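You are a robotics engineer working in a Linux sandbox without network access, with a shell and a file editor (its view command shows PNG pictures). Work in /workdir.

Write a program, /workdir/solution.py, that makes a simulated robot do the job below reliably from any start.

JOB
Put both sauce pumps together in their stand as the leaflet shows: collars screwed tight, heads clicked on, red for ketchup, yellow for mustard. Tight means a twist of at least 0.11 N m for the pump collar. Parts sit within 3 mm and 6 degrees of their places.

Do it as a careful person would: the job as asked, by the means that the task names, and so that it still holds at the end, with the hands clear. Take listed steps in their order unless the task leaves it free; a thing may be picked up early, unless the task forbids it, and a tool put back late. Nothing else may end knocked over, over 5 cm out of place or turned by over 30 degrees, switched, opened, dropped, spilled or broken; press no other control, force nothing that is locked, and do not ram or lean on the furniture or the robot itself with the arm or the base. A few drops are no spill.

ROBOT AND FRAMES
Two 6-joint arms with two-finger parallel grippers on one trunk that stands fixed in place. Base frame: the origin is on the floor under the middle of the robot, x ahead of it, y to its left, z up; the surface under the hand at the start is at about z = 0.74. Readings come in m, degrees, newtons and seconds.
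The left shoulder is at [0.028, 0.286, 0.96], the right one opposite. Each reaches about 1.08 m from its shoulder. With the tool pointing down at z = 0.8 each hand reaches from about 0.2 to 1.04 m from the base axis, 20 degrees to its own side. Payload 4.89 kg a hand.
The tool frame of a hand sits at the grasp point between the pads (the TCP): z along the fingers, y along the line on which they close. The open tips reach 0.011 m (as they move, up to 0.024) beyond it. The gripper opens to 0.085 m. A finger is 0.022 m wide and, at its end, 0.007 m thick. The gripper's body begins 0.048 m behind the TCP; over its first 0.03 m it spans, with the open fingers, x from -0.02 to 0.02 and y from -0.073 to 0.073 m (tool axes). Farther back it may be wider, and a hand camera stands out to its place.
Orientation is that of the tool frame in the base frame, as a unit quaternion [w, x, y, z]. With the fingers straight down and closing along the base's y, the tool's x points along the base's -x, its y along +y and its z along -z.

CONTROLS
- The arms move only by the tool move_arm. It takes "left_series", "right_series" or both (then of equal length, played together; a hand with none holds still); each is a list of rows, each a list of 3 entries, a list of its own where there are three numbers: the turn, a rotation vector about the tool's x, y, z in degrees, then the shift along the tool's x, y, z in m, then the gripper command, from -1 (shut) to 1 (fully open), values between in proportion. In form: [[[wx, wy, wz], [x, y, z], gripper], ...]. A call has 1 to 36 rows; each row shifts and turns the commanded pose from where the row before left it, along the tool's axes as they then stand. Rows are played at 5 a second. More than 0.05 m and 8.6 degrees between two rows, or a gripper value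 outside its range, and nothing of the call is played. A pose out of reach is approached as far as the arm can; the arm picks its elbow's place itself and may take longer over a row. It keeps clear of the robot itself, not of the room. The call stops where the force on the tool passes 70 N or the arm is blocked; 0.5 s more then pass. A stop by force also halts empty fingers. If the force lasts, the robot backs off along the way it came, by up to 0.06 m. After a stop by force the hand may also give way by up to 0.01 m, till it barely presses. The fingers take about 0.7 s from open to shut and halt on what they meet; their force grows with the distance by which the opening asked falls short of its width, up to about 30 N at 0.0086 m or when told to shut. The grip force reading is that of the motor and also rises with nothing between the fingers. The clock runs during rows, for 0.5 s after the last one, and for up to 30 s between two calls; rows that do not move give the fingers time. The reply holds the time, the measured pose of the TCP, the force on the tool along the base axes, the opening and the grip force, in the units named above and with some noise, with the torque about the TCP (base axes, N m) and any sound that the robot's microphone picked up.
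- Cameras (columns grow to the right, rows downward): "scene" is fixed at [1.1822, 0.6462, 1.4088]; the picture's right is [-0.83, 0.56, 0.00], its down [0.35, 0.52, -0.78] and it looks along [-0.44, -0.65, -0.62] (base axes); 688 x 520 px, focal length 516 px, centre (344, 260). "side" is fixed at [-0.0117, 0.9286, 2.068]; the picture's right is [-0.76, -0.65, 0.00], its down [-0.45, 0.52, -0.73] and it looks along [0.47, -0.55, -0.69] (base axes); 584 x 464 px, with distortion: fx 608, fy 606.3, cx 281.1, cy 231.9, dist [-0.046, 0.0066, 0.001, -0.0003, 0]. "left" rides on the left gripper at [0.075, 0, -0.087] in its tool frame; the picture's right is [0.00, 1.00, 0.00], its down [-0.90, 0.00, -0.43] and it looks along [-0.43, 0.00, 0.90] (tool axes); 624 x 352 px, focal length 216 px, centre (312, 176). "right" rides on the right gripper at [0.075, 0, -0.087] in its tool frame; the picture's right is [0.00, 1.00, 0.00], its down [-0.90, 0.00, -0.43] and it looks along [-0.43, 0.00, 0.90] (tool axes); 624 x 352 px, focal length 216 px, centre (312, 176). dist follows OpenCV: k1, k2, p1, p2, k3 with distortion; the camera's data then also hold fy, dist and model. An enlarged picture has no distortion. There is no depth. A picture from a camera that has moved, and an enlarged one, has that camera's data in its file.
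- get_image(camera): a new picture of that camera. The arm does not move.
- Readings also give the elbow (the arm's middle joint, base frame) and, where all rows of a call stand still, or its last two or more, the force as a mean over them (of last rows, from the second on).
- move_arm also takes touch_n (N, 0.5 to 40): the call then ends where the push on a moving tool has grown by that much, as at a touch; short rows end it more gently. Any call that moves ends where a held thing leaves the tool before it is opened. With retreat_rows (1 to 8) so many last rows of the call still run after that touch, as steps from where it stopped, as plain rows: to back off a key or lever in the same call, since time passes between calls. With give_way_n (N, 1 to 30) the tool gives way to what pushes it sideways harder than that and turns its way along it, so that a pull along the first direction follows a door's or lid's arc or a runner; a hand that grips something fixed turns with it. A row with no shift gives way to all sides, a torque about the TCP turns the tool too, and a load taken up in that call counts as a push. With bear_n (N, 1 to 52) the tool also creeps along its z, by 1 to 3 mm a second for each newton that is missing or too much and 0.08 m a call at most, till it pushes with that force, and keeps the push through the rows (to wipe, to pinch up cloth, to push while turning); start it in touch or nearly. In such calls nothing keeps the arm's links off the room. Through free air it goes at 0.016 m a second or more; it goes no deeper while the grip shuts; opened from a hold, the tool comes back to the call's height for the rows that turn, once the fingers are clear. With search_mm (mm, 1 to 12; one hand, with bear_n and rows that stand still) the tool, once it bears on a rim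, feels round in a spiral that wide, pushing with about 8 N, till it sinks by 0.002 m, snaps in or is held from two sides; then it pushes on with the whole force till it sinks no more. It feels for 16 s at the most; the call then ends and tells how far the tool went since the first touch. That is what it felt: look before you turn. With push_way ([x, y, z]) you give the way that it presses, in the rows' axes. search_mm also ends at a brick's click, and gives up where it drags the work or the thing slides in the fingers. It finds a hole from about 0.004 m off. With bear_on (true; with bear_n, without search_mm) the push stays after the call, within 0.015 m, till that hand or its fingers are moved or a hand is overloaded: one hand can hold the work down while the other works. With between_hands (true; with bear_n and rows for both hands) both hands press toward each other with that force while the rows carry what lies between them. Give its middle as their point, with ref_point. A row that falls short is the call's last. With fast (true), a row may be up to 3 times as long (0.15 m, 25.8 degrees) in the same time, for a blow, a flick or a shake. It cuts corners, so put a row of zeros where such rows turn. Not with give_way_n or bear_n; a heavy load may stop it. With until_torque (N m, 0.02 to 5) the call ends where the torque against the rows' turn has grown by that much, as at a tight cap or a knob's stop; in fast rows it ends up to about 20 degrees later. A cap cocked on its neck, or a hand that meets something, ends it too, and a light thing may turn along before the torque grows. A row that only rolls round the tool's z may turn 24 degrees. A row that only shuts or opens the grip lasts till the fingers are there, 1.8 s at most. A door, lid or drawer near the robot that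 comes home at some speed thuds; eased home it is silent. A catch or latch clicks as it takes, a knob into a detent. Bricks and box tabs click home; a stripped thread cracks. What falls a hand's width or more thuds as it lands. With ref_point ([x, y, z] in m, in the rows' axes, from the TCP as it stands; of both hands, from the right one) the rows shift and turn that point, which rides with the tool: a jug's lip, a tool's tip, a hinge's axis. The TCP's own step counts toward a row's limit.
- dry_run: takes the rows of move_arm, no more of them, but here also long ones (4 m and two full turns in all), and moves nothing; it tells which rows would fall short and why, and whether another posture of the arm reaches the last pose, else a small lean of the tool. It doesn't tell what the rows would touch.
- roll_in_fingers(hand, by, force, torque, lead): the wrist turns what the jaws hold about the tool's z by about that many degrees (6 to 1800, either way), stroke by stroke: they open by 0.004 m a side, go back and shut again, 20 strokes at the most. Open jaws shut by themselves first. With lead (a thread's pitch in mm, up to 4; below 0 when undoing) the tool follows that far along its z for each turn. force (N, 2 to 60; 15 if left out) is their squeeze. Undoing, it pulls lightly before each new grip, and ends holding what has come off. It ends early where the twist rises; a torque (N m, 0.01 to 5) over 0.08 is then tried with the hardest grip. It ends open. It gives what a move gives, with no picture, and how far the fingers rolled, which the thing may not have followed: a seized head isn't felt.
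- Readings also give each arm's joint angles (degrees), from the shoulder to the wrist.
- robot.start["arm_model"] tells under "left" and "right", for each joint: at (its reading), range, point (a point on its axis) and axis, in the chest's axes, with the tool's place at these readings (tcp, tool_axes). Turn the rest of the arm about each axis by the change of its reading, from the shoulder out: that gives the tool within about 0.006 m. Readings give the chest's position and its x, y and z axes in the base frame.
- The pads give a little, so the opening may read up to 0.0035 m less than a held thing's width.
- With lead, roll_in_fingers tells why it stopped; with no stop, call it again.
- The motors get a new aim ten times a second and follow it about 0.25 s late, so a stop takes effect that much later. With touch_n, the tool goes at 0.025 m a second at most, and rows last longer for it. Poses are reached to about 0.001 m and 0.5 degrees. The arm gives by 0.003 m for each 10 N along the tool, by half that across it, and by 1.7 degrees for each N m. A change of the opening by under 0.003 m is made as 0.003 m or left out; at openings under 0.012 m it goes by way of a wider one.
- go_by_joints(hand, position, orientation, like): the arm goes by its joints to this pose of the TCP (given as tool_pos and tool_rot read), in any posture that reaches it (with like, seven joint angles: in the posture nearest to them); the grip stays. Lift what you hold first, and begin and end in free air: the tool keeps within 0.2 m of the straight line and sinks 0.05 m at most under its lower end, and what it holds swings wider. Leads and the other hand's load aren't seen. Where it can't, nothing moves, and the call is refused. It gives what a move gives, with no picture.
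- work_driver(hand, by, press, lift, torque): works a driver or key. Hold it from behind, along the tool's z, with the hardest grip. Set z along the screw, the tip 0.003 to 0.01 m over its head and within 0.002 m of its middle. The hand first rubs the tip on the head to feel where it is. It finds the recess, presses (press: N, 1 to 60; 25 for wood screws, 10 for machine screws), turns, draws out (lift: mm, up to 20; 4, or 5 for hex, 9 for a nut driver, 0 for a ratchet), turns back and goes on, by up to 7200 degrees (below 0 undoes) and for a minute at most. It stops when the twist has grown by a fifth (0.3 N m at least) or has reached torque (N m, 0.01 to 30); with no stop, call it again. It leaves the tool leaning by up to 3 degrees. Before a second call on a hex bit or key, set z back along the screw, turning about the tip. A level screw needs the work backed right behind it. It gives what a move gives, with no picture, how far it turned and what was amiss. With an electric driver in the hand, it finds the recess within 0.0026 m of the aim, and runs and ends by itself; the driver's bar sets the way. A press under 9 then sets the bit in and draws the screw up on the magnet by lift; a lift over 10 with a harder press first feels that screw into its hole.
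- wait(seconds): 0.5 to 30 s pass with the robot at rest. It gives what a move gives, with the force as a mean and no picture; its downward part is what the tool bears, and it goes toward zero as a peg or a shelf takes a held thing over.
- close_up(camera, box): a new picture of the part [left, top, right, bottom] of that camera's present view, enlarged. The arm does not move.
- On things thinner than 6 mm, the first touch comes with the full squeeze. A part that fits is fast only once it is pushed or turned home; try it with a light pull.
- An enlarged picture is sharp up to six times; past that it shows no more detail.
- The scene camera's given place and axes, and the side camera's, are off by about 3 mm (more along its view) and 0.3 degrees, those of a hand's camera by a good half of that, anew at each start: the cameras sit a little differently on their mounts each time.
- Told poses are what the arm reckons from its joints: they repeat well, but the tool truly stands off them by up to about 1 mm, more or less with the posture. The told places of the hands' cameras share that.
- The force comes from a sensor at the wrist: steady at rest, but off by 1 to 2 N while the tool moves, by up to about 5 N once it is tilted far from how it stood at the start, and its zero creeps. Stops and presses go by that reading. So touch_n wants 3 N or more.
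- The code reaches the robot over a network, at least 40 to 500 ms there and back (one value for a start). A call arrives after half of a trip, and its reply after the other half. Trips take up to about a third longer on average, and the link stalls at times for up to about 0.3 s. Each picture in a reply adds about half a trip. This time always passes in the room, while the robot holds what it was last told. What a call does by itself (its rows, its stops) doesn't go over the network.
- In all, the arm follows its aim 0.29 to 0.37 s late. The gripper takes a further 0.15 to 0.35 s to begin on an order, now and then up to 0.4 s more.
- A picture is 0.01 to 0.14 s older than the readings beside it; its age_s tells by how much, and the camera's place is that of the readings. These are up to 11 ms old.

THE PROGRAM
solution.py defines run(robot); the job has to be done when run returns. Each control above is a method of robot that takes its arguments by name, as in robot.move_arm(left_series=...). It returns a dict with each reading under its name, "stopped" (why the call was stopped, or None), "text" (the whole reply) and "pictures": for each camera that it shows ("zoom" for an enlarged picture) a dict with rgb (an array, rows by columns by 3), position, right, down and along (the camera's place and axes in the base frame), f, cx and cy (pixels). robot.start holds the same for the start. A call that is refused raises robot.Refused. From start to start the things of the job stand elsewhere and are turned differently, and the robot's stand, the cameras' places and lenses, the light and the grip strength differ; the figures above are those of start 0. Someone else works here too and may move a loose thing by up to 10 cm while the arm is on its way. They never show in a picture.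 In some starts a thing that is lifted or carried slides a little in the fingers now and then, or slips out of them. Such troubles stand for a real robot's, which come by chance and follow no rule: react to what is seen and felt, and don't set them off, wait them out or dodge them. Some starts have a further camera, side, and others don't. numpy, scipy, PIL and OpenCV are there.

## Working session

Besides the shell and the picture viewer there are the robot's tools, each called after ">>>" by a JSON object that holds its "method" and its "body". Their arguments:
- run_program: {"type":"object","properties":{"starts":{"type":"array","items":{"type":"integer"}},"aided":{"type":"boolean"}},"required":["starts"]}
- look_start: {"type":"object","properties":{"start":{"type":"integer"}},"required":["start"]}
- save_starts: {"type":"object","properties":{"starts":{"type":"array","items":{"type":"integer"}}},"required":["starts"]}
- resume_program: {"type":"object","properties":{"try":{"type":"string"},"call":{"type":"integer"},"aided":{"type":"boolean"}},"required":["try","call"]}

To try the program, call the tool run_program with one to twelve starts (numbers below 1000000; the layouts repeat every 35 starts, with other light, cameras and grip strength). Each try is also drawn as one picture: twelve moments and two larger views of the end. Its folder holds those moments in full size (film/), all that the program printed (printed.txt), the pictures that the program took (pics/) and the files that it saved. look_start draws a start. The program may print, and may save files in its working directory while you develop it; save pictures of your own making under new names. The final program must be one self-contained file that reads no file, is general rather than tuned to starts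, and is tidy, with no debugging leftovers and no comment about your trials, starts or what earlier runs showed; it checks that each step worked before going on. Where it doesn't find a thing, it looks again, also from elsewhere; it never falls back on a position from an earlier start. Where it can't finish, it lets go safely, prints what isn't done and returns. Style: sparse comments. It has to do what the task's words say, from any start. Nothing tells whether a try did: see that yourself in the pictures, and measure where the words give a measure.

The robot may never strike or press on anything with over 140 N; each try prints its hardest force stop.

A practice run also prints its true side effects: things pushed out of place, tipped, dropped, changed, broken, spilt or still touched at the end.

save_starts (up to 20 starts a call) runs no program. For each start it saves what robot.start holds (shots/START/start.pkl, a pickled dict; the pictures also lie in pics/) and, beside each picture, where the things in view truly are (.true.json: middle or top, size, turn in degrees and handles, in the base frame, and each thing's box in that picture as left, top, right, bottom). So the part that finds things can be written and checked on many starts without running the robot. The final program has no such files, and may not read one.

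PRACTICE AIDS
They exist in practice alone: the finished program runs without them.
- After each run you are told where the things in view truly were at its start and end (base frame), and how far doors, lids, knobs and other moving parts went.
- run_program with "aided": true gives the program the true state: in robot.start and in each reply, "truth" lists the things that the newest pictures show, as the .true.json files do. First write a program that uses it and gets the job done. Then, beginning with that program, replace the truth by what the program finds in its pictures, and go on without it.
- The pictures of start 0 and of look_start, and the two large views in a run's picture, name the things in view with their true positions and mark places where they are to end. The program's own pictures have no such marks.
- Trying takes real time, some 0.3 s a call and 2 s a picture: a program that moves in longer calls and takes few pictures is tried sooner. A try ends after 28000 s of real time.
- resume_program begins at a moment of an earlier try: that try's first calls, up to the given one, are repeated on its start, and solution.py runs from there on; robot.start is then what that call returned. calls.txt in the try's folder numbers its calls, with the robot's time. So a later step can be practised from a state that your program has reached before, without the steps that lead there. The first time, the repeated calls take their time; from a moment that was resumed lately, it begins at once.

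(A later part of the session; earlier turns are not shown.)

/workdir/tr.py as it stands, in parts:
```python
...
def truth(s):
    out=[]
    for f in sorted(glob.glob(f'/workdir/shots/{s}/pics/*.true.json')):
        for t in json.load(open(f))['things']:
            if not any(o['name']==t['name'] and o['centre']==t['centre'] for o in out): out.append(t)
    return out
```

View /tmp/a.png

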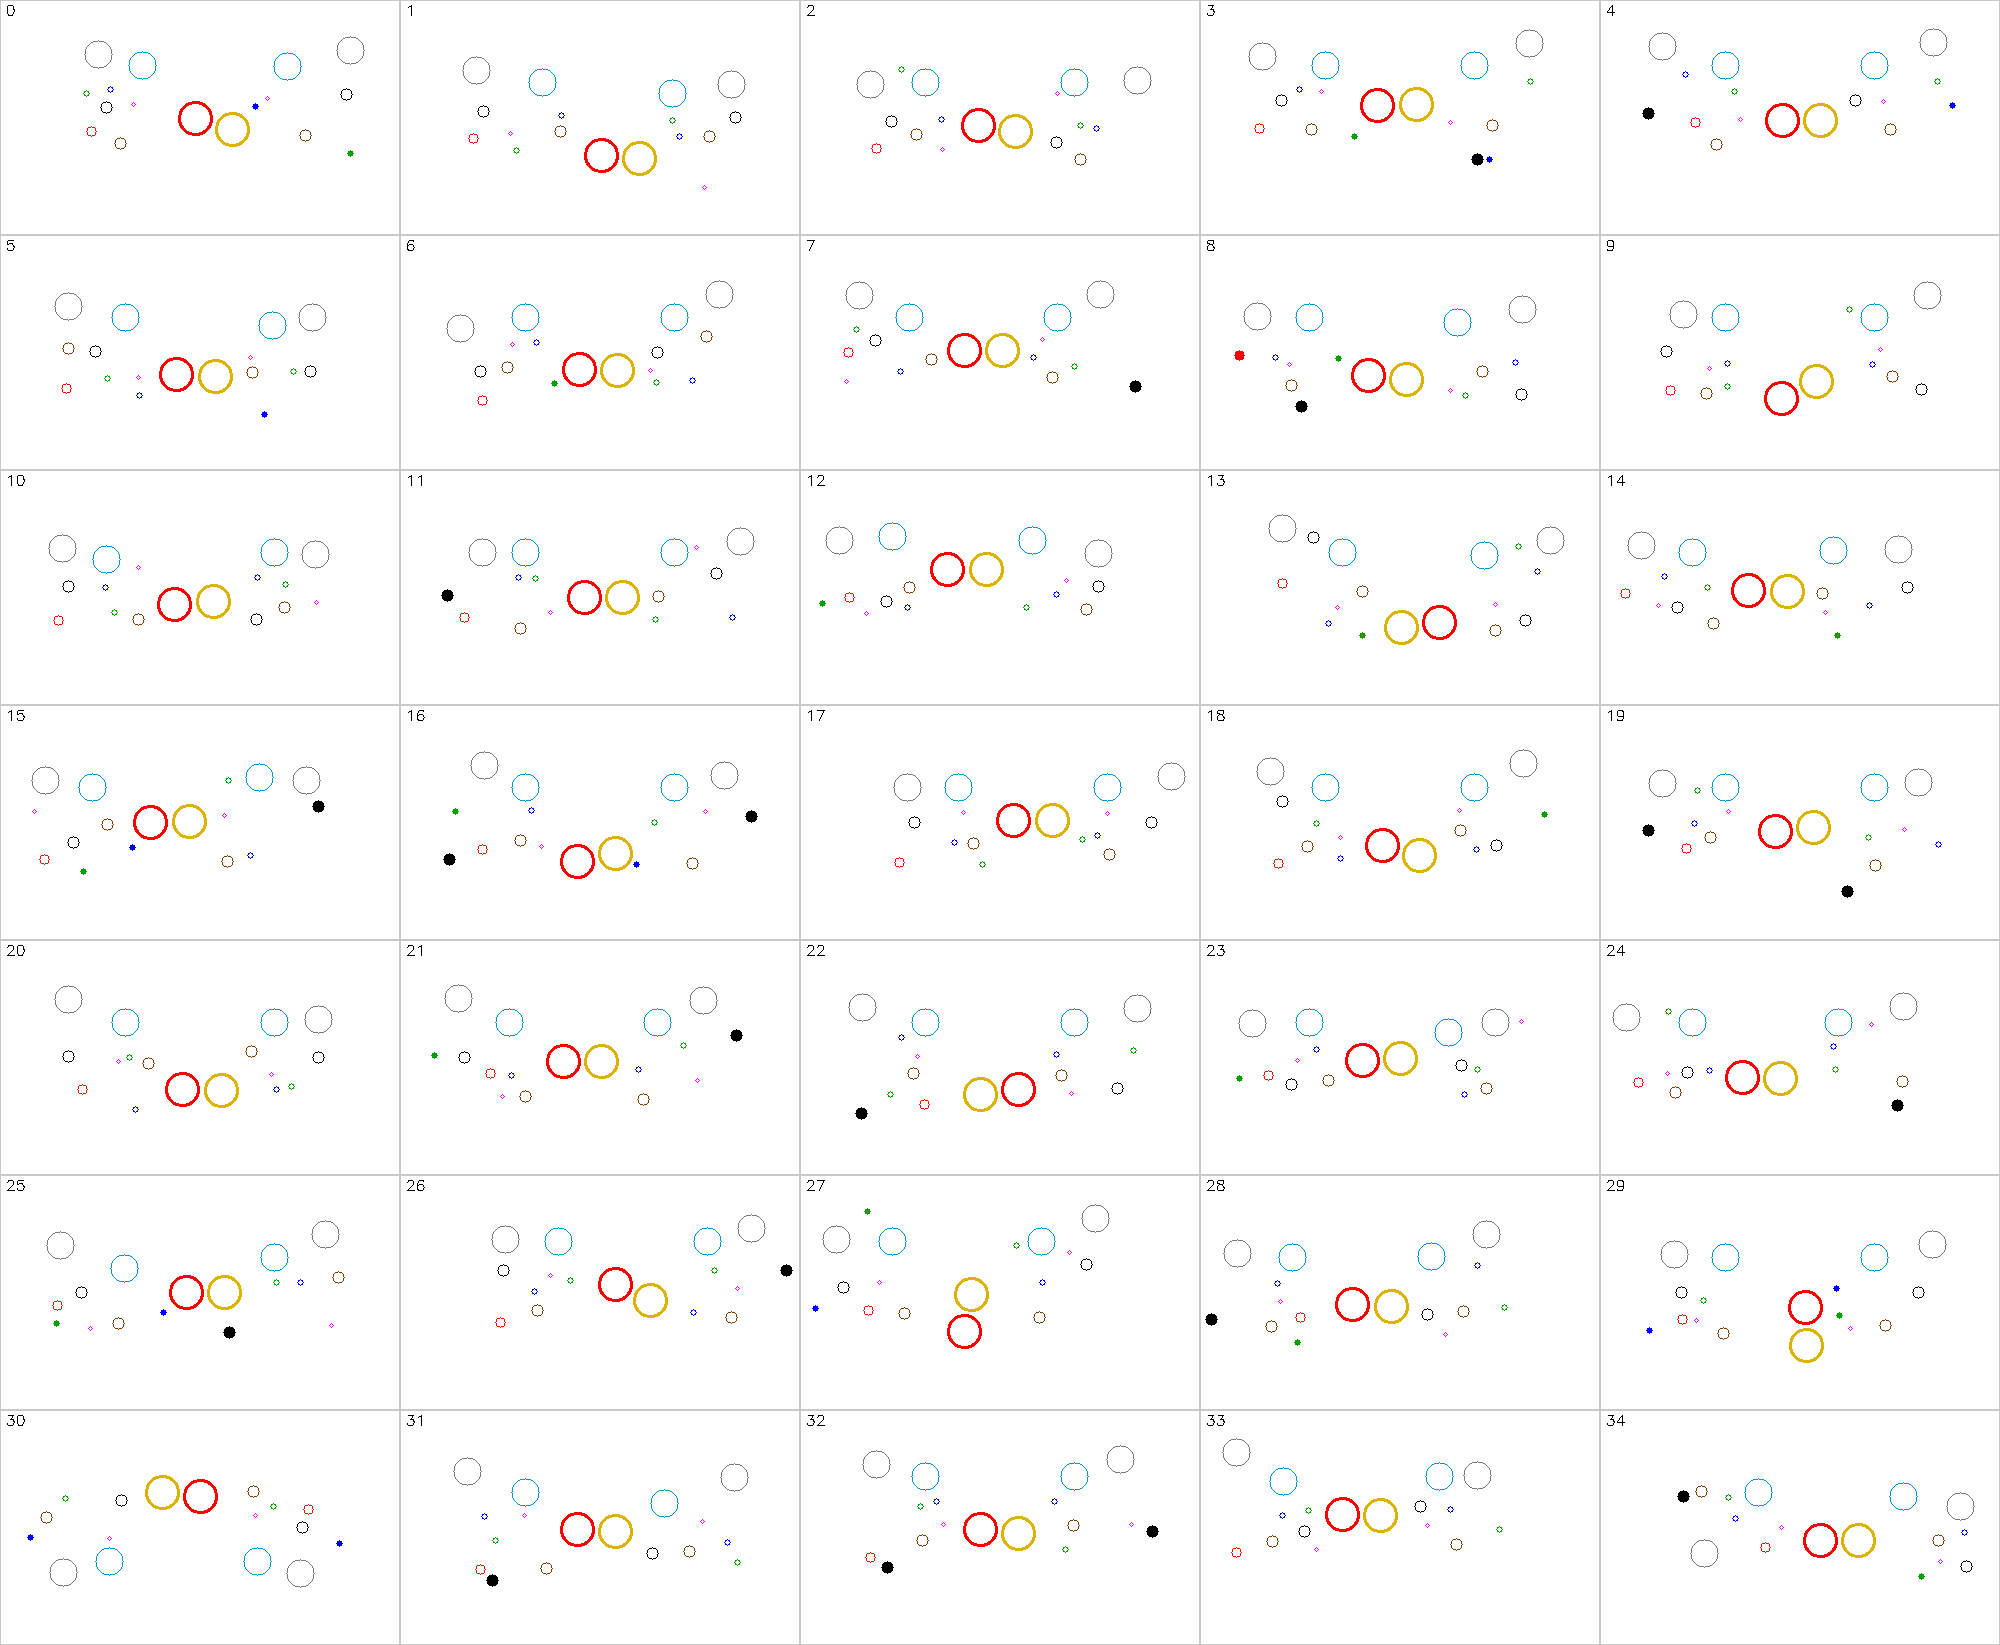

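```bash
cd /workdir; ls; ls dev runs; cat dev/base0.py; cat dev/mk.sh; cat tr.py; cat dev/rect.py
```

```text
__pycache__
dev
pics
runs
shots
solution.py
start0
tr.py
dev:
base0.py
e1.py
e2.py
e3.py
e3h.py
e4.py
e5.py
e6.py
e7.py
e8.py
mk.sh
mont.py
rect.py
sidev.py

runs:
003_start0
004_start0
005_start0
006_start0
007_start0
008_start0
009_start0
010_start0
011_start0
012_start0
import numpy as np, cv2, pickle, time
from PIL import Image
from scipy.spatial.transform import Rotation as Rot
np.set_printoptions(precision=4, suppress=True, linewidth=160)
CAM_AT=np.array([0.075,0,-0.087])
CAM_ALONG=np.array([-0.4314,0,0.9021])
def unit(v):
    v=np.asarray(v,float); return v/np.linalg.norm(v)
def down(yaw,pitch=0):
    """tool x points along yaw+180 (camera side); yaw 0 is the start pose; pitch>0 tips fingers toward yaw"""
    return Rot.from_euler('z',yaw,degrees=True).as_matrix()@np.diag([-1.,1,-1])@Rot.from_euler('y',-pitch,degrees=True).as_matrix()
class Bot:
    def __init__(s,robot):
        s.r=robot; s.last=robot.start; s.grip={'left':1.,'right':1.}; s.n=0
    def pose(s,h):
        q=s.last[h+'_tool_rot']
        return np.array(s.last[h+'_tool_pos']),Rot.from_quat([q[1],q[2],q[3],q[0]]).as_matrix()
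    def call(s,name,**k):
        r=getattr(s.r,name)(**k)
        if 'left_tool_pos' in r: s.last=r
        return r
    def rows(s,h,p,R,grip=None,step=0.045,turn=8,p0=None,R0=None):
        if p0 is None: p0,R0=s.pose(h)
        if R is None: R=R0
        if grip is None: grip=s.grip[h]
        s.grip[h]=grip
        p=np.asarray(p,float)
        rv=Rot.from_matrix(R0.T@R).as_rotvec()
        n=int(max(1,np.ceil(np.linalg.norm(p-p0)/step),np.ceil(np.degrees(np.linalg.norm(rv))/turn)))
        out=[]
        for i in range(n):
            Ri=R0@Rot.from_rotvec(rv*i/n).as_matrix()
            out.append([np.degrees(rv/n).tolist(),(Ri.T@(p-p0)/n).tolist(),float(grip)])
        return out
    def go(s,h,p,R=None,grip=None,step=0.045,turn=8,**k):
        rows=s.rows(h,p,R,grip,step,turn)
        for i in range(0,len(rows),36):
            r=s.call('move_arm',**{h+'_series':rows[i:i+36]},**k)
            if r['stopped']: break
        return r
    def gap(s,h,w,n=1):
        g=float(np.clip(w/0.085*2-1,-1,1)); s.grip[h]=g
        return s.call('move_arm',**{h+'_series':[[[0,0,0],[0,0,0],g]]*n})
    def rep(s,h,tag=''):
        r=s.last; p,R=s.pose(h)
        print(f"[{r['time_s']}] {tag} {h} p={p} z={R[:,2]} F={r[h+'_force']} T={r[h+'_ft_torque']} gap={r[h+'_finger_gap']} gf={r[h+'_grip_force']} stop={r['stopped']}",
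              [l for l in r['text'].split('\n') if not l.startswith(('left_','right_','chest','time_s','left joints','right joints'))])
    def look(s,h,target,dist,yaw,pitch):
        R=down(yaw,pitch)
        p=np.asarray(target)-R@(CAM_AT+CAM_ALONG*dist)
        return s.go(h,p,R)
    def zoom(s,h,target,rad,name=None):
        p,R=s.pose(h)
        c=R.T@(np.asarray(target)-p)-CAM_AT
        d=c@CAM_ALONG; u=312+215.8*c[1]/d; v=176+215.8*(c@np.array([-0.9021,0,-0.4314]))/d
        hh=max(215.8*rad/d,29.4); w=hh*624/352
        u=np.clip(u,w,624-w); v=np.clip(v,hh,352-hh)
        r=s.call('close_up',camera=h,box=[int(round(u-w)),int(round(v-hh)),int(round(u+w)),int(round(v+hh))])
        pic=r['pictures']['zoom']
        if name:
            Image.fromarray(pic['rgb']).save(name+'.png'); pickle.dump(pic,open(name+'.pkl','wb'))
        return pic
    def truth(s,names=None,cam='scene'):
        r=s.call('get_image',camera=cam)
        T=r['truth']
        if isinstance(T,dict): T=T.get('things',T)
        for t in T:
            if names is None or any(n in t['name'] for n in names): print('   T',t['name'],t['centre'],t['yaw'],t['tilt'],t['foot_top_z'],{k:v for k,v in t.items() if k not in('name','centre','yaw','tilt','foot_top_z','size','box')} or '')
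        return T
def szoom(b,pic,cam,target,rad,name=None):
    d=np.asarray(target)-pic['position']; z=d@pic['along']; H,W=pic['rgb'].shape[:2]
    u=pic['cx']+pic['f']*(d@pic['right'])/z; v=pic['cy']+pic['f']*(d@pic['down'])/z
    hh=max(pic['f']*rad/z,H/12); w=hh*W/H
    u=np.clip(u,w,W-w); v=np.clip(v,hh,H-hh)
    r=b.call('close_up',camera=cam,box=[int(round(u-w)),int(round(v-hh)),int(round(u+w)),int(round(v+hh))])
    p=r['pictures']['zoom']; p['state']={k:v for k,v in b.last.items() if k not in('pictures','text')}
    if name:
        Image.fromarray(p['rgb']).save(name+'.png'); pickle.dump(p,open(name+'.pkl','wb'))
    return p
def frame(z,x):
    z=unit(z); x=unit(x-z*(z@x)); return np.stack([x,np.cross(z,x),z],1)
def tip(w): return 0.0243-0.0572+np.sqrt(0.0572**2-(w/2-0.0054)**2)
UP=np.array([0,0,1.])
#!/bin/bash
cd /workdir/dev; cat "$@" > ../solution.py; python3 -m py_compile ../solution.py
import json,glob,numpy as np
def truth(s):
    out=[]
    for f in sorted(glob.glob(f'/workdir/shots/{s}/pics/*.true.json')):
        for t in json.load(open(f))['things']:
            if not any(o['name']==t['name'] and o['centre']==t['centre'] for o in out): out.append(t)
    return out
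import numpy as np,cv2,pickle
def proj(p,X):
    d=X-p['position']; z=d@p['along']
    return np.stack([p['cx']+p['f']*(d@p['right'])/z-0.5,p['cy']+p['f']*(d@p['down'])/z-0.5],-1)
def plane(p,o,ex,ey,w,h,res,grid=0.005):
    xs=np.arange(-w,w,res); ys=np.arange(h,-h,-res)
    X=np.asarray(o)+xs[None,:,None]*np.asarray(ex)+ys[:,None,None]*np.asarray(ey)
    uv=proj(p,X).astype(np.float32)
    im=cv2.remap(p['rgb'],uv[...,0],uv[...,1],cv2.INTER_CUBIC)
    for g in np.arange(-20,21)*grid:
        i=int(round((g+w)/res)); j=int(round((h-g)/res))
        if 0<=i<im.shape[1]: im[:8,i]=(255,0,255); cv2.putText(im,str(int(round(g*1000))),(i-8,20),0,0.35,(255,0,255))
        if 0<=j<im.shape[0]: im[j,:8]=(255,0,255); cv2.putText(im,str(int(round(g*1000))),(10,j+4),0,0.35,(255,0,255))
    return im
```

View /workdir/start0/pics/000_scene.png

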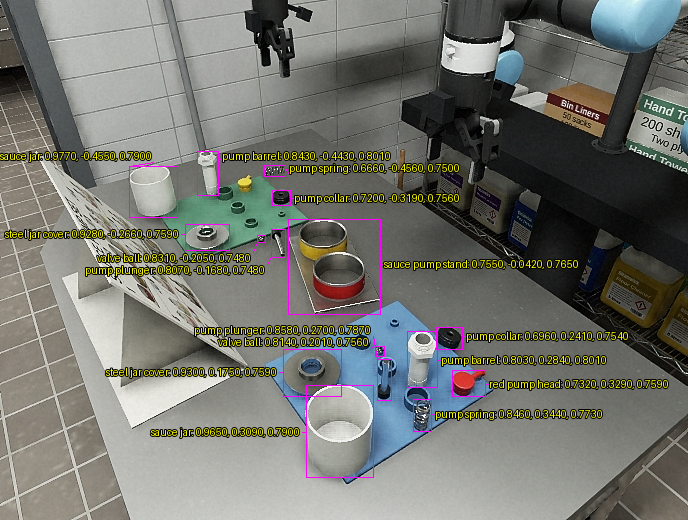

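```bash
cd /workdir; cat dev/mont.py; ls shots/30/pics; python3 dev/mont.py /tmp/m.png 2 1 shots/30/pics/000_scene.png shots/30/pics/000_left.png shots/30/pics/000_right.png shots/0/pics/000_left.png; python3 -c "
from tr import *
for t in truth(30): print(t)
"
```

```text
import sys,glob
from PIL import Image,ImageDraw
def mont(files,out,cols=3,scale=1):
    ims=[Image.open(f).convert('RGB') for f in files]
    w=int(max(i.width for i in ims)*scale);h=int(max(i.height for i in ims)*scale)
    W=Image.new('RGB',(w*cols,h*((len(ims)+cols-1)//cols)))
    for k,(im,f) in enumerate(zip(ims,files)):
        im=im.resize((int(im.width*scale),int(im.height*scale)),Image.LANCZOS); ImageDraw.Draw(im).text((3,3),f.split('/')[-1],fill=(255,0,255))
        W.paste(im,((k%cols)*w,(k//cols)*h))
    W.save(out)
if __name__=='__main__':
    mont(sys.argv[4:],sys.argv[1],int(sys.argv[2]),float(sys.argv[3]))
000_left.json
000_left.png
000_left.true.json
000_right.json
000_right.png
000_right.true.json
000_scene.json
000_scene.png
000_scene.true.json
000_side.json
000_side.png
000_side.true.json
{'name': 'sauce pump stand', 'centre': [0.873, 0.057, 0.765], 'size': [0.244, 0.128, 0.05], 'yaw': 84.0, 'tilt': 0, 'foot_top_z': [0.74, 0.79], 'box': [87, 218, 199, 280]}
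{'name': 'sauce jar', 'centre': [0.635, -0.304, 0.79], 'size': [0.088, 0.088, 0.085], 'yaw': -87.0, 'tilt': 0, 'foot_top_z': [0.748, 0.833]}
{'name': 'steel jar cover', 'centre': [0.67, -0.175, 0.759], 'size': [0.092, 0.088, 0.022], 'yaw': 90.0, 'tilt': 0, 'foot_top_z': [0.748, 0.77], 'box': [0, 148, 15, 185]}
{'name': 'pump barrel', 'centre': [0.775, -0.31, 0.801], 'size': [0.039, 0.045, 0.106], 'yaw': 90.0, 'tilt': 0, 'foot_top_z': [0.748, 0.854]}
{'name': 'valve ball', 'centre': [0.81, -0.168, 0.756], 'size': [0.016, 0.016, 0.016], 'yaw': 77.0, 'tilt': 0, 'foot_top_z': [0.748, 0.764], 'box': [26, 224, 40, 232]}
{'name': 'pump spring', 'centre': [0.837, -0.224, 0.773], 'size': [0.02, 0.02, 0.05], 'yaw': 19.0, 'tilt': 0, 'foot_top_z': [0.748, 0.798], 'box': [0, 232, 23, 251]}
{'name': 'pump plunger', 'centre': [0.724, -0.422, 0.748], 'size': [0.021, 0.021, 0.078], 'yaw': -170.0, 'tilt': 95, 'foot_top_z': [0.73, 0.766]}
{'name': 'sauce jar', 'centre': [0.639, 0.413, 0.79], 'size': [0.088, 0.088, 0.085], 'yaw': -26.0, 'tilt': 0, 'foot_top_z': [0.748, 0.833], 'box': [306, 114, 375, 190]}
{'name': 'steel jar cover', 'centre': [0.67, 0.275, 0.759], 'size': [0.092, 0.088, 0.022], 'yaw': 90.0, 'tilt': 0, 'foot_top_z': [0.748, 0.77], 'box': [223, 133, 279, 185]}
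{'name': 'pump barrel', 'centre': [0.856, 0.238, 0.801], 'size': [0.039, 0.045, 0.106], 'yaw': 170.0, 'tilt': 0, 'foot_top_z': [0.748, 0.854], 'box': [219, 238, 252, 295]}
{'name': 'valve ball', 'centre': [0.74, 0.275, 0.756], 'size': [0.016, 0.016, 0.016], 'yaw': 67.0, 'tilt': 0, 'foot_top_z': [0.748, 0.764], 'box': [251, 192, 260, 201]}
{'name': 'pump spring', 'centre': [0.862, 0.409, 0.773], 'size': [0.02, 0.02, 0.05], 'yaw': -105.0, 'tilt': 0, 'foot_top_z': [0.748, 0.798], 'box': [323, 242, 335, 268]}
{'name': 'pump plunger', 'centre': [0.744, 0.514, 0.748], 'size': [0.021, 0.021, 0.078], 'yaw': 10.0, 'tilt': 95, 'foot_top_z': [0.732, 0.764], 'box': [364, 190, 408, 205]}
{'name': 'pump collar', 'centre': [0.883, -0.162, 0.756], 'size': [0.04, 0.038, 0.017], 'yaw': -130.0, 'tilt': 0, 'foot_top_z': [0.748, 0.765], 'box': [40, 246, 70, 266]}
{'name': 'red pump head', 'centre': [0.828, -0.328, 0.759], 'size': [0.034, 0.067, 0.022], 'yaw': -179.0, 'tilt': 0, 'foot_top_z': [0.748, 0.77]}
{'name': 'pump collar', 'centre': [0.805, 0.465, 0.754], 'size': [0.04, 0.038, 0.017], 'yaw': -93.0, 'tilt': 18, 'foot_top_z': [0.74, 0.769], 'box': [347, 214, 369, 236]}
```

View /tmp/m.png

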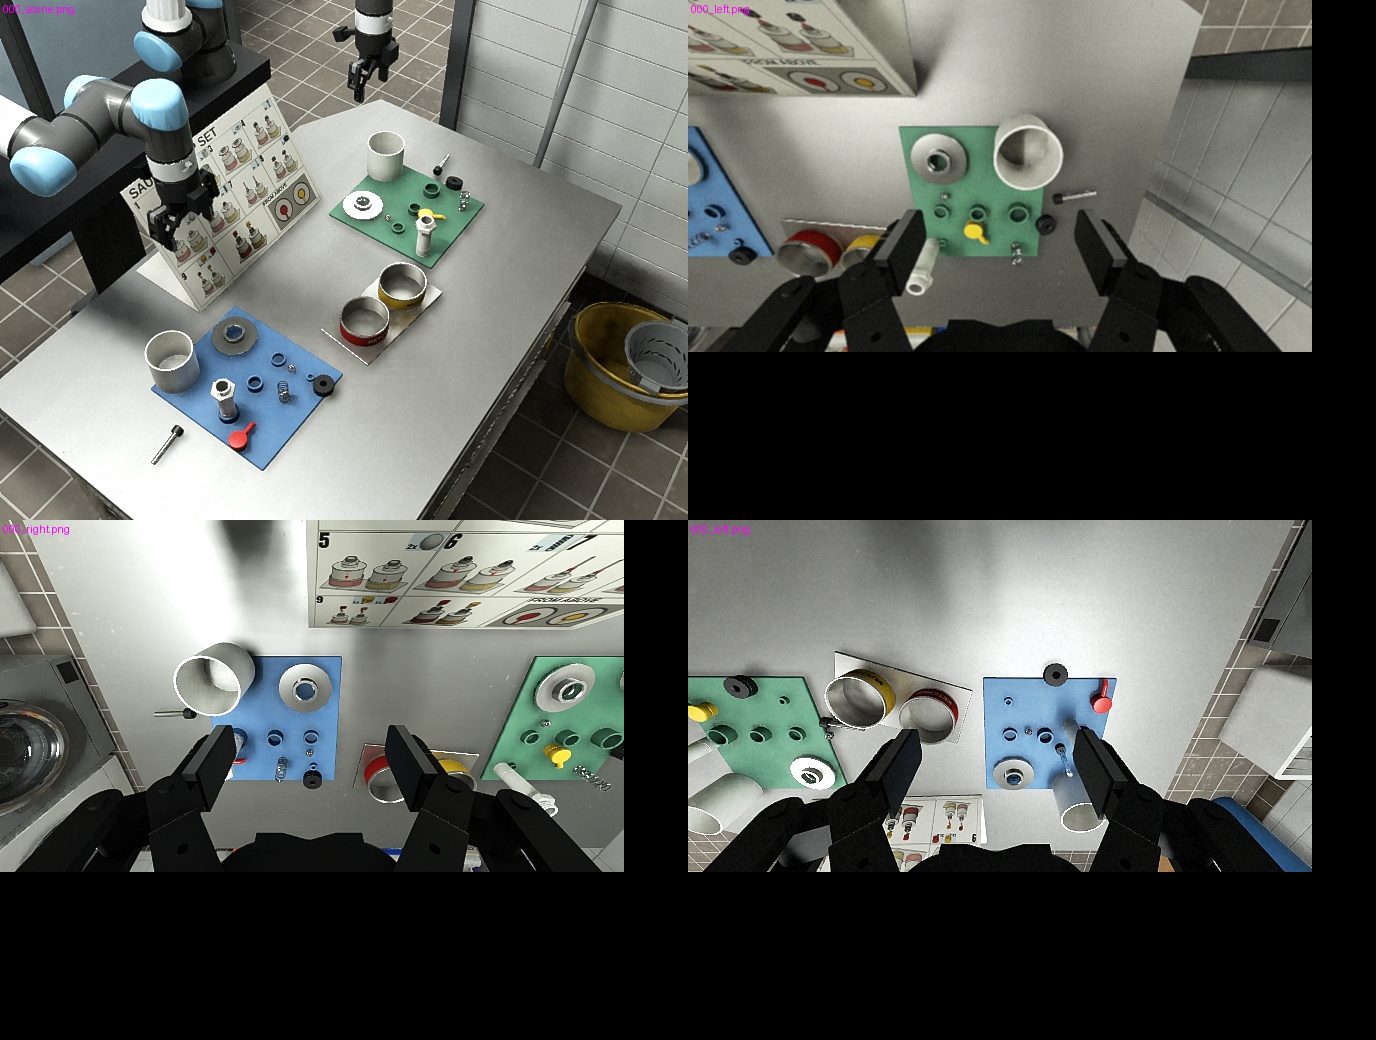

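```bash
cd /workdir; python3 -c "
import pickle,numpy as np
s=pickle.load(open('shots/0/start.pkl','rb'))
print(s.keys())
import pprint; pprint.pprint(s['arm_model'],width=200,compact=True)
p=s['pictures']['left']; print({k:v for k,v in p.items() if k!='rgb'})
for i in range(35):
    s=pickle.load(open(f'shots/{i}/start.pkl','rb'))
    print(i,s['chest position'],s['left_tool_pos'],s['right_tool_pos'],s['left_tool_rot'],list(s['pictures']))
" | cut -c1-260; ls runs/012_start0 runs/006_start0
```

```text
dict_keys(['stopped', 'text', 'time_s', 'left_tool_pos', 'left_tool_rot', 'left_force', 'left_ft_torque', 'left_finger_gap', 'left_grip_force', 'left_joint angles', 'left_elbow', 'right_tool_pos', 'right_tool_rot', 'right_force', 'right_ft_torque', 'right_fing
{'left': {'at': [13.45, 20.44, 0.0, 82.79, 103.25, 89.98, 13.46],
          'axis': [[0.0, 0.0, -1.0], [0.2325, 0.9726, 0.0], [0.0, 0.0, 0.0], [0.2325, 0.9726, 0.0], [-0.2325, -0.9726, 0.0], [0.9726, -0.2325, 0.0004], [-0.0003, 0.0004, 1.0]],
          'point': [[0.06, 0.42, 0.0], [0.0279, 0.2858, 0.0], [0.0279, 0.2858, 0.0], [0.2027, 0.3787, 0.3982], [0.5739, 0.2899, 0.3085], [0.5443, 0.1664, 0.3085], [0.6416, 0.1431, 0.2086]],
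          'range': [[-170.0, 170.0], [-95.0, 112.0], [0.0, 0.0], [2.0, 164.0], [-66.0, 273.0], [-170.0, 170.0], [-175.0, 175.0]],
          'slides': [False, False, False, False, False, False, False],
          'tcp': [0.6417, 0.1431, 0.0665],
          'tool_axes': [[-1.0, -0.0003, -0.0003], [-0.0003, 1.0, -0.0004], [0.0003, -0.0004, -1.0]]},
 'right': {'at': [-12.99, 14.22, 0.0, 91.01, 105.23, 90.0, -12.98],
           'axis': [[0.0, 0.0, 1.0], [0.2249, 0.9744, 0.0], [0.0, 0.0, 0.0], [0.2249, 0.9744, 0.0], [-0.2249, -0.9744, 0.0], [-0.9744, 0.2249, -0.0001], [0.0001, 0.0, -1.0]],
           'point': [[0.06, -0.42, 0.0], [0.091, -0.2855, 0.0], [0.091, -0.2855, 0.0], [0.1633, -0.4367, 0.412], [0.5318, -0.5217, 0.3091], [0.5604, -0.398, 0.3091], [0.6578, -0.4204, 0.2091]],
           'range': [[-170.0, 170.0], [-95.0, 112.0], [0.0, 0.0], [2.0, 164.0], [-66.0, 273.0], [-170.0, 170.0], [-175.0, 175.0]],
           'slides': [False, False, False, False, False, False, False],
           'tcp': [0.6579, -0.4205, 0.067],
           'tool_axes': [[-1.0, 0.0002, -0.0001], [0.0002, 1.0, 0.0], [0.0001, 0.0, -1.0]]}}
{'position': array([0.5655, 0.1427, 1.1134]), 'right': array([ 1.e-04,  1.e+00, -2.e-04]), 'down': array([ 9.021e-01, -1.000e-04,  4.314e-01]), 'along': array([ 4.314e-01, -2.000e-04, -9.021e-01]), 'f': 215.8, 'cx': 312.0, 'cy': 176.0, 'age_s': 0.042}
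0 [0.0, -0.0, 0.96] [0.6416, 0.143, 1.0267] [0.6579, -0.4203, 1.027] [0.0, 0.0, 1.0, 0.0] ['scene', 'right', 'left', 'side']
1 [-0.0, 0.0001, 0.9601] [0.525, 0.1965, 1.0637] [0.5242, -0.3476, 1.0795] [0.0, 0.0, 1.0, 0.0] ['scene', 'right', 'left', 'side']
2 [-0.0001, 0.0002, 0.96] [0.5373, 0.1593, 1.0399] [0.5598, -0.2634, 1.073] [0.0, 0.0, 1.0, 0.0] ['scene', 'right', 'left', 'side']
3 [-0.0, -0.0, 0.9602] [0.5473, 0.2663, 1.059] [0.6277, -0.3137, 1.0382] [0.001, 0.0, 1.0, 0.0] ['scene', 'right', 'left', 'side']
4 [0.0, 0.0001, 0.9599] [0.5188, 0.2128, 1.0422] [0.5632, -0.2338, 1.0511] [0.0, 0.0, 1.0, 0.0] ['scene', 'right', 'left', 'side']
5 [0.0, -0.0, 0.9601] [0.5296, 0.1831, 1.0583] [0.656, -0.3481, 0.994] [0.0, 0.001, 1.0, 0.0] ['scene', 'right', 'left', 'side']
6 [0.0001, 0.0002, 0.9599] [0.5263, 0.194, 1.0259] [0.532, -0.3014, 1.0271] [0.0, 0.0, 1.0, 0.0] ['scene', 'right', 'left', 'side']
7 [0.0, 0.0001, 0.96] [0.6903, 0.2614, 1.0105] [0.5859, -0.1703, 0.9894] [0.0, 0.001, 1.0, 0.0] ['scene', 'right', 'left', 'side']
8 [0.0, 0.0001, 0.9599] [0.6968, 0.2658, 0.996] [0.5742, -0.3051, 1.0927] [0.0, 0.0, 1.0, 0.0] ['scene', 'right', 'left', 'side']
9 [-0.0002, -0.0001, 0.9599] [0.6611, 0.2295, 1.0361] [0.5966, -0.2962, 0.9866] [0.0, 0.001, 1.0, 0.0] ['scene', 'right', 'left', 'side']
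10 [0.0001, 0.0, 0.96] [0.6593, 0.249, 1.0795] [0.6461, -0.2879, 0.9889] [0.0, -0.003, 1.0, -0.001] ['scene', 'right', 'left', 'side']
11 [-0.0, 0.0001, 0.9599] [0.6018, 0.274, 0.9943] [0.5212, -0.2065, 1.0691] [0.0, 0.0, 1.0, 0.0] ['scene', 'right', 'left', 'side']
12 [-0.0001, -0.0, 0.9601] [0.5846, 0.2392, 1.0203] [0.6461, -0.3135, 1.0832] [0.0, 0.0, 1.0, 0.0] ['scene', 'right', 'left', 'side']
13 [-0.0001, -0.0001, 0.9599] [0.5406, 0.1484, 1.0469] [0.4895, -0.3422, 1.0829] [0.0, 0.0, 1.0, 0.0] ['scene', 'right', 'left', 'side']
14 [-0.0001, 0.0, 0.9598] [0.5672, 0.2776, 1.0701] [0.5953, -0.2271, 1.0511] [0.001, 0.0, 1.0, 0.0] ['scene', 'right', 'left', 'side']
15 [0.0001, 0.0, 0.9601] [0.6123, 0.2967, 0.9955] [0.5383, -0.1549, 1.0242] [0.001, -0.001, 1.0, 0.0] ['scene', 'right', 'left', 'side']
16 [-0.0001, -0.0, 0.96] [0.7205, 0.3, 1.0086] [0.649, -0.3418, 1.0807] [0.0, 0.0, 1.0, 0.0] ['scene', 'right', 'left', 'side']
17 [0.0001, 0.0003, 0.9601] [0.5458, 0.1272, 1.0245] [0.6777, -0.3851, 1.0778] [0.0, 0.0, 1.0, 0.0] ['scene', 'right', 'left', 'side']
18 [0.0001, 0.0001, 0.9601] [0.657, 0.2727, 1.0044] [0.5235, -0.2003, 1.0246] [0.0, 0.0, 1.0, 0.001] ['scene', 'right', 'left', 'side']
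19 [0.0, -0.0, 0.9599] [0.5191, 0.212, 0.99] [0.5236, -0.1992, 1.0924] [0.0, 0.0, 1.0, 0.0] ['scene', 'right', 'left', 'side']
20 [-0.0001, -0.0, 0.96] [0.6592, 0.2293, 1.0195] [0.5582, -0.3157, 0.9849] [0.0, 0.0, 1.0, 0.0] ['scene', 'right', 'left', 'side']
21 [0.0001, -0.0, 0.9599] [0.5856, 0.3206, 1.043] [0.5346, -0.1661, 1.0477] [0.0, 0.0, 1.0, 0.0] ['scene', 'right', 'left', 'side']
22 [0.0, 0.0001, 0.9601] [0.6469, 0.3486, 1.0836] [0.604, -0.2898, 1.0481] [0.0, 0.0, 1.0, 0.0] ['scene', 'right', 'left', 'side']
23 [0.0, -0.0001, 0.9599] [0.6668, 0.3456, 1.084] [0.5235, -0.2002, 1.0848] [0.0, 0.0, 1.0, 0.0] ['scene', 'right', 'left', 'side']
24 [0.0001, 0.0002, 0.96] [0.6905, 0.2837, 1.0015] [0.5663, -0.2558, 1.0066] [0.001, -0.001, 1.0, 0.0] ['scene', 'right', 'left', 'side']
25 [-0.0, 0.0001, 0.96] [0.5676, 0.2465, 1.0604] [0.5823, -0.3093, 1.055] [0.0, 0.0, 1.0, 0.0] ['scene', 'right', 'left', 'side']
26 [0.0, -0.0002, 0.96] [0.5319, 0.177, 1.0051] [0.5413, -0.4179, 1.0347] [0.0, 0.0, 1.0, 0.0] ['scene', 'right', 'left', 'side']
27 [0.0001, -0.0, 0.96] [0.6025, 0.3342, 1.0843] [0.5503, -0.1064, 1.0739] [0.0, 0.0, 1.0, 0.0] ['scene', 'right', 'left', 'side']
28 [0.0, 0.0, 0.9599] [0.5685, 0.2639, 1.0517] [0.5409, -0.1473, 1.0367] [0.0, 0.0, 1.0, 0.0] ['scene', 'right', 'left', 'side']
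29 [-0.0, 0.0001, 0.96] [0.7034, 0.3252, 1.0217] [0.5548, -0.2343, 1.0548] [0.0, 0.0, 1.0, 0.0] ['scene', 'right', 'left', 'side']
30 [0.0, 0.0001, 0.9598] [0.6151, 0.3767, 1.0036] [0.5935, -0.1639, 1.0113] [0.0, 0.001, 1.0, 0.0] ['scene', 'right', 'left', 'side']
31 [-0.0, 0.0002, 0.9599] [0.6826, 0.3295, 1.0201] [0.7005, -0.3766, 1.0134] [0.001, 0.0, 1.0, 0.0] ['scene', 'right', 'left', 'side']
32 [0.0, 0.0, 0.9603] [0.5701, 0.2144, 1.0284] [0.5186, -0.2124, 1.0473] [0.0, 0.0, 1.0, 0.0] ['scene', 'right', 'left', 'side']
33 [0.0001, -0.0, 0.9599] [0.6477, 0.4309, 1.0172] [0.5142, -0.2238, 1.0123] [0.0, 0.0, 1.0, 0.0] ['scene', 'right', 'left', 'side']
34 [0.0002, -0.0, 0.96] [0.6404, 0.1153, 1.022] [0.5528, -0.3516, 0.9933] [0.0, 0.0, 1.0, 0.0] ['scene', 'right', 'left', 'side']
runs/006_start0:
calls.txt
film
film.png
front_00.pkl
front_00.png
front_20.pkl
front_20.png
front_40.pkl
front_40.png
front_60.pkl
front_60.png
front_85.pkl
front_85.png
frontall.pkl
frontall.png
own_00.pkl
own_00.png
own_20.pkl
own_20.png
own_40.pkl
own_40.png
own_60.pkl
own_60.png
own_85.pkl
own_85.png
pics
printed.txt
side.pkl
side.png
sideall.pkl
sideall.png
solution.py

runs/012_start0:
c0.pkl
c0.png
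c1.pkl
c1.png
calls.txt
film
film.png
head_own.png
head_side.pkl
head_side.png
head_side2.pkl
head_side2.png
head_under.pkl
head_under.png
pics
printed.txt
solution.py
```

```bash
cd /workdir; python3 dev/mont.py /tmp/m.png 6 0.42 $(for i in $(seq 0 34); do echo shots/$i/pics/000_scene.png; done)
```

```text
(no output)
```

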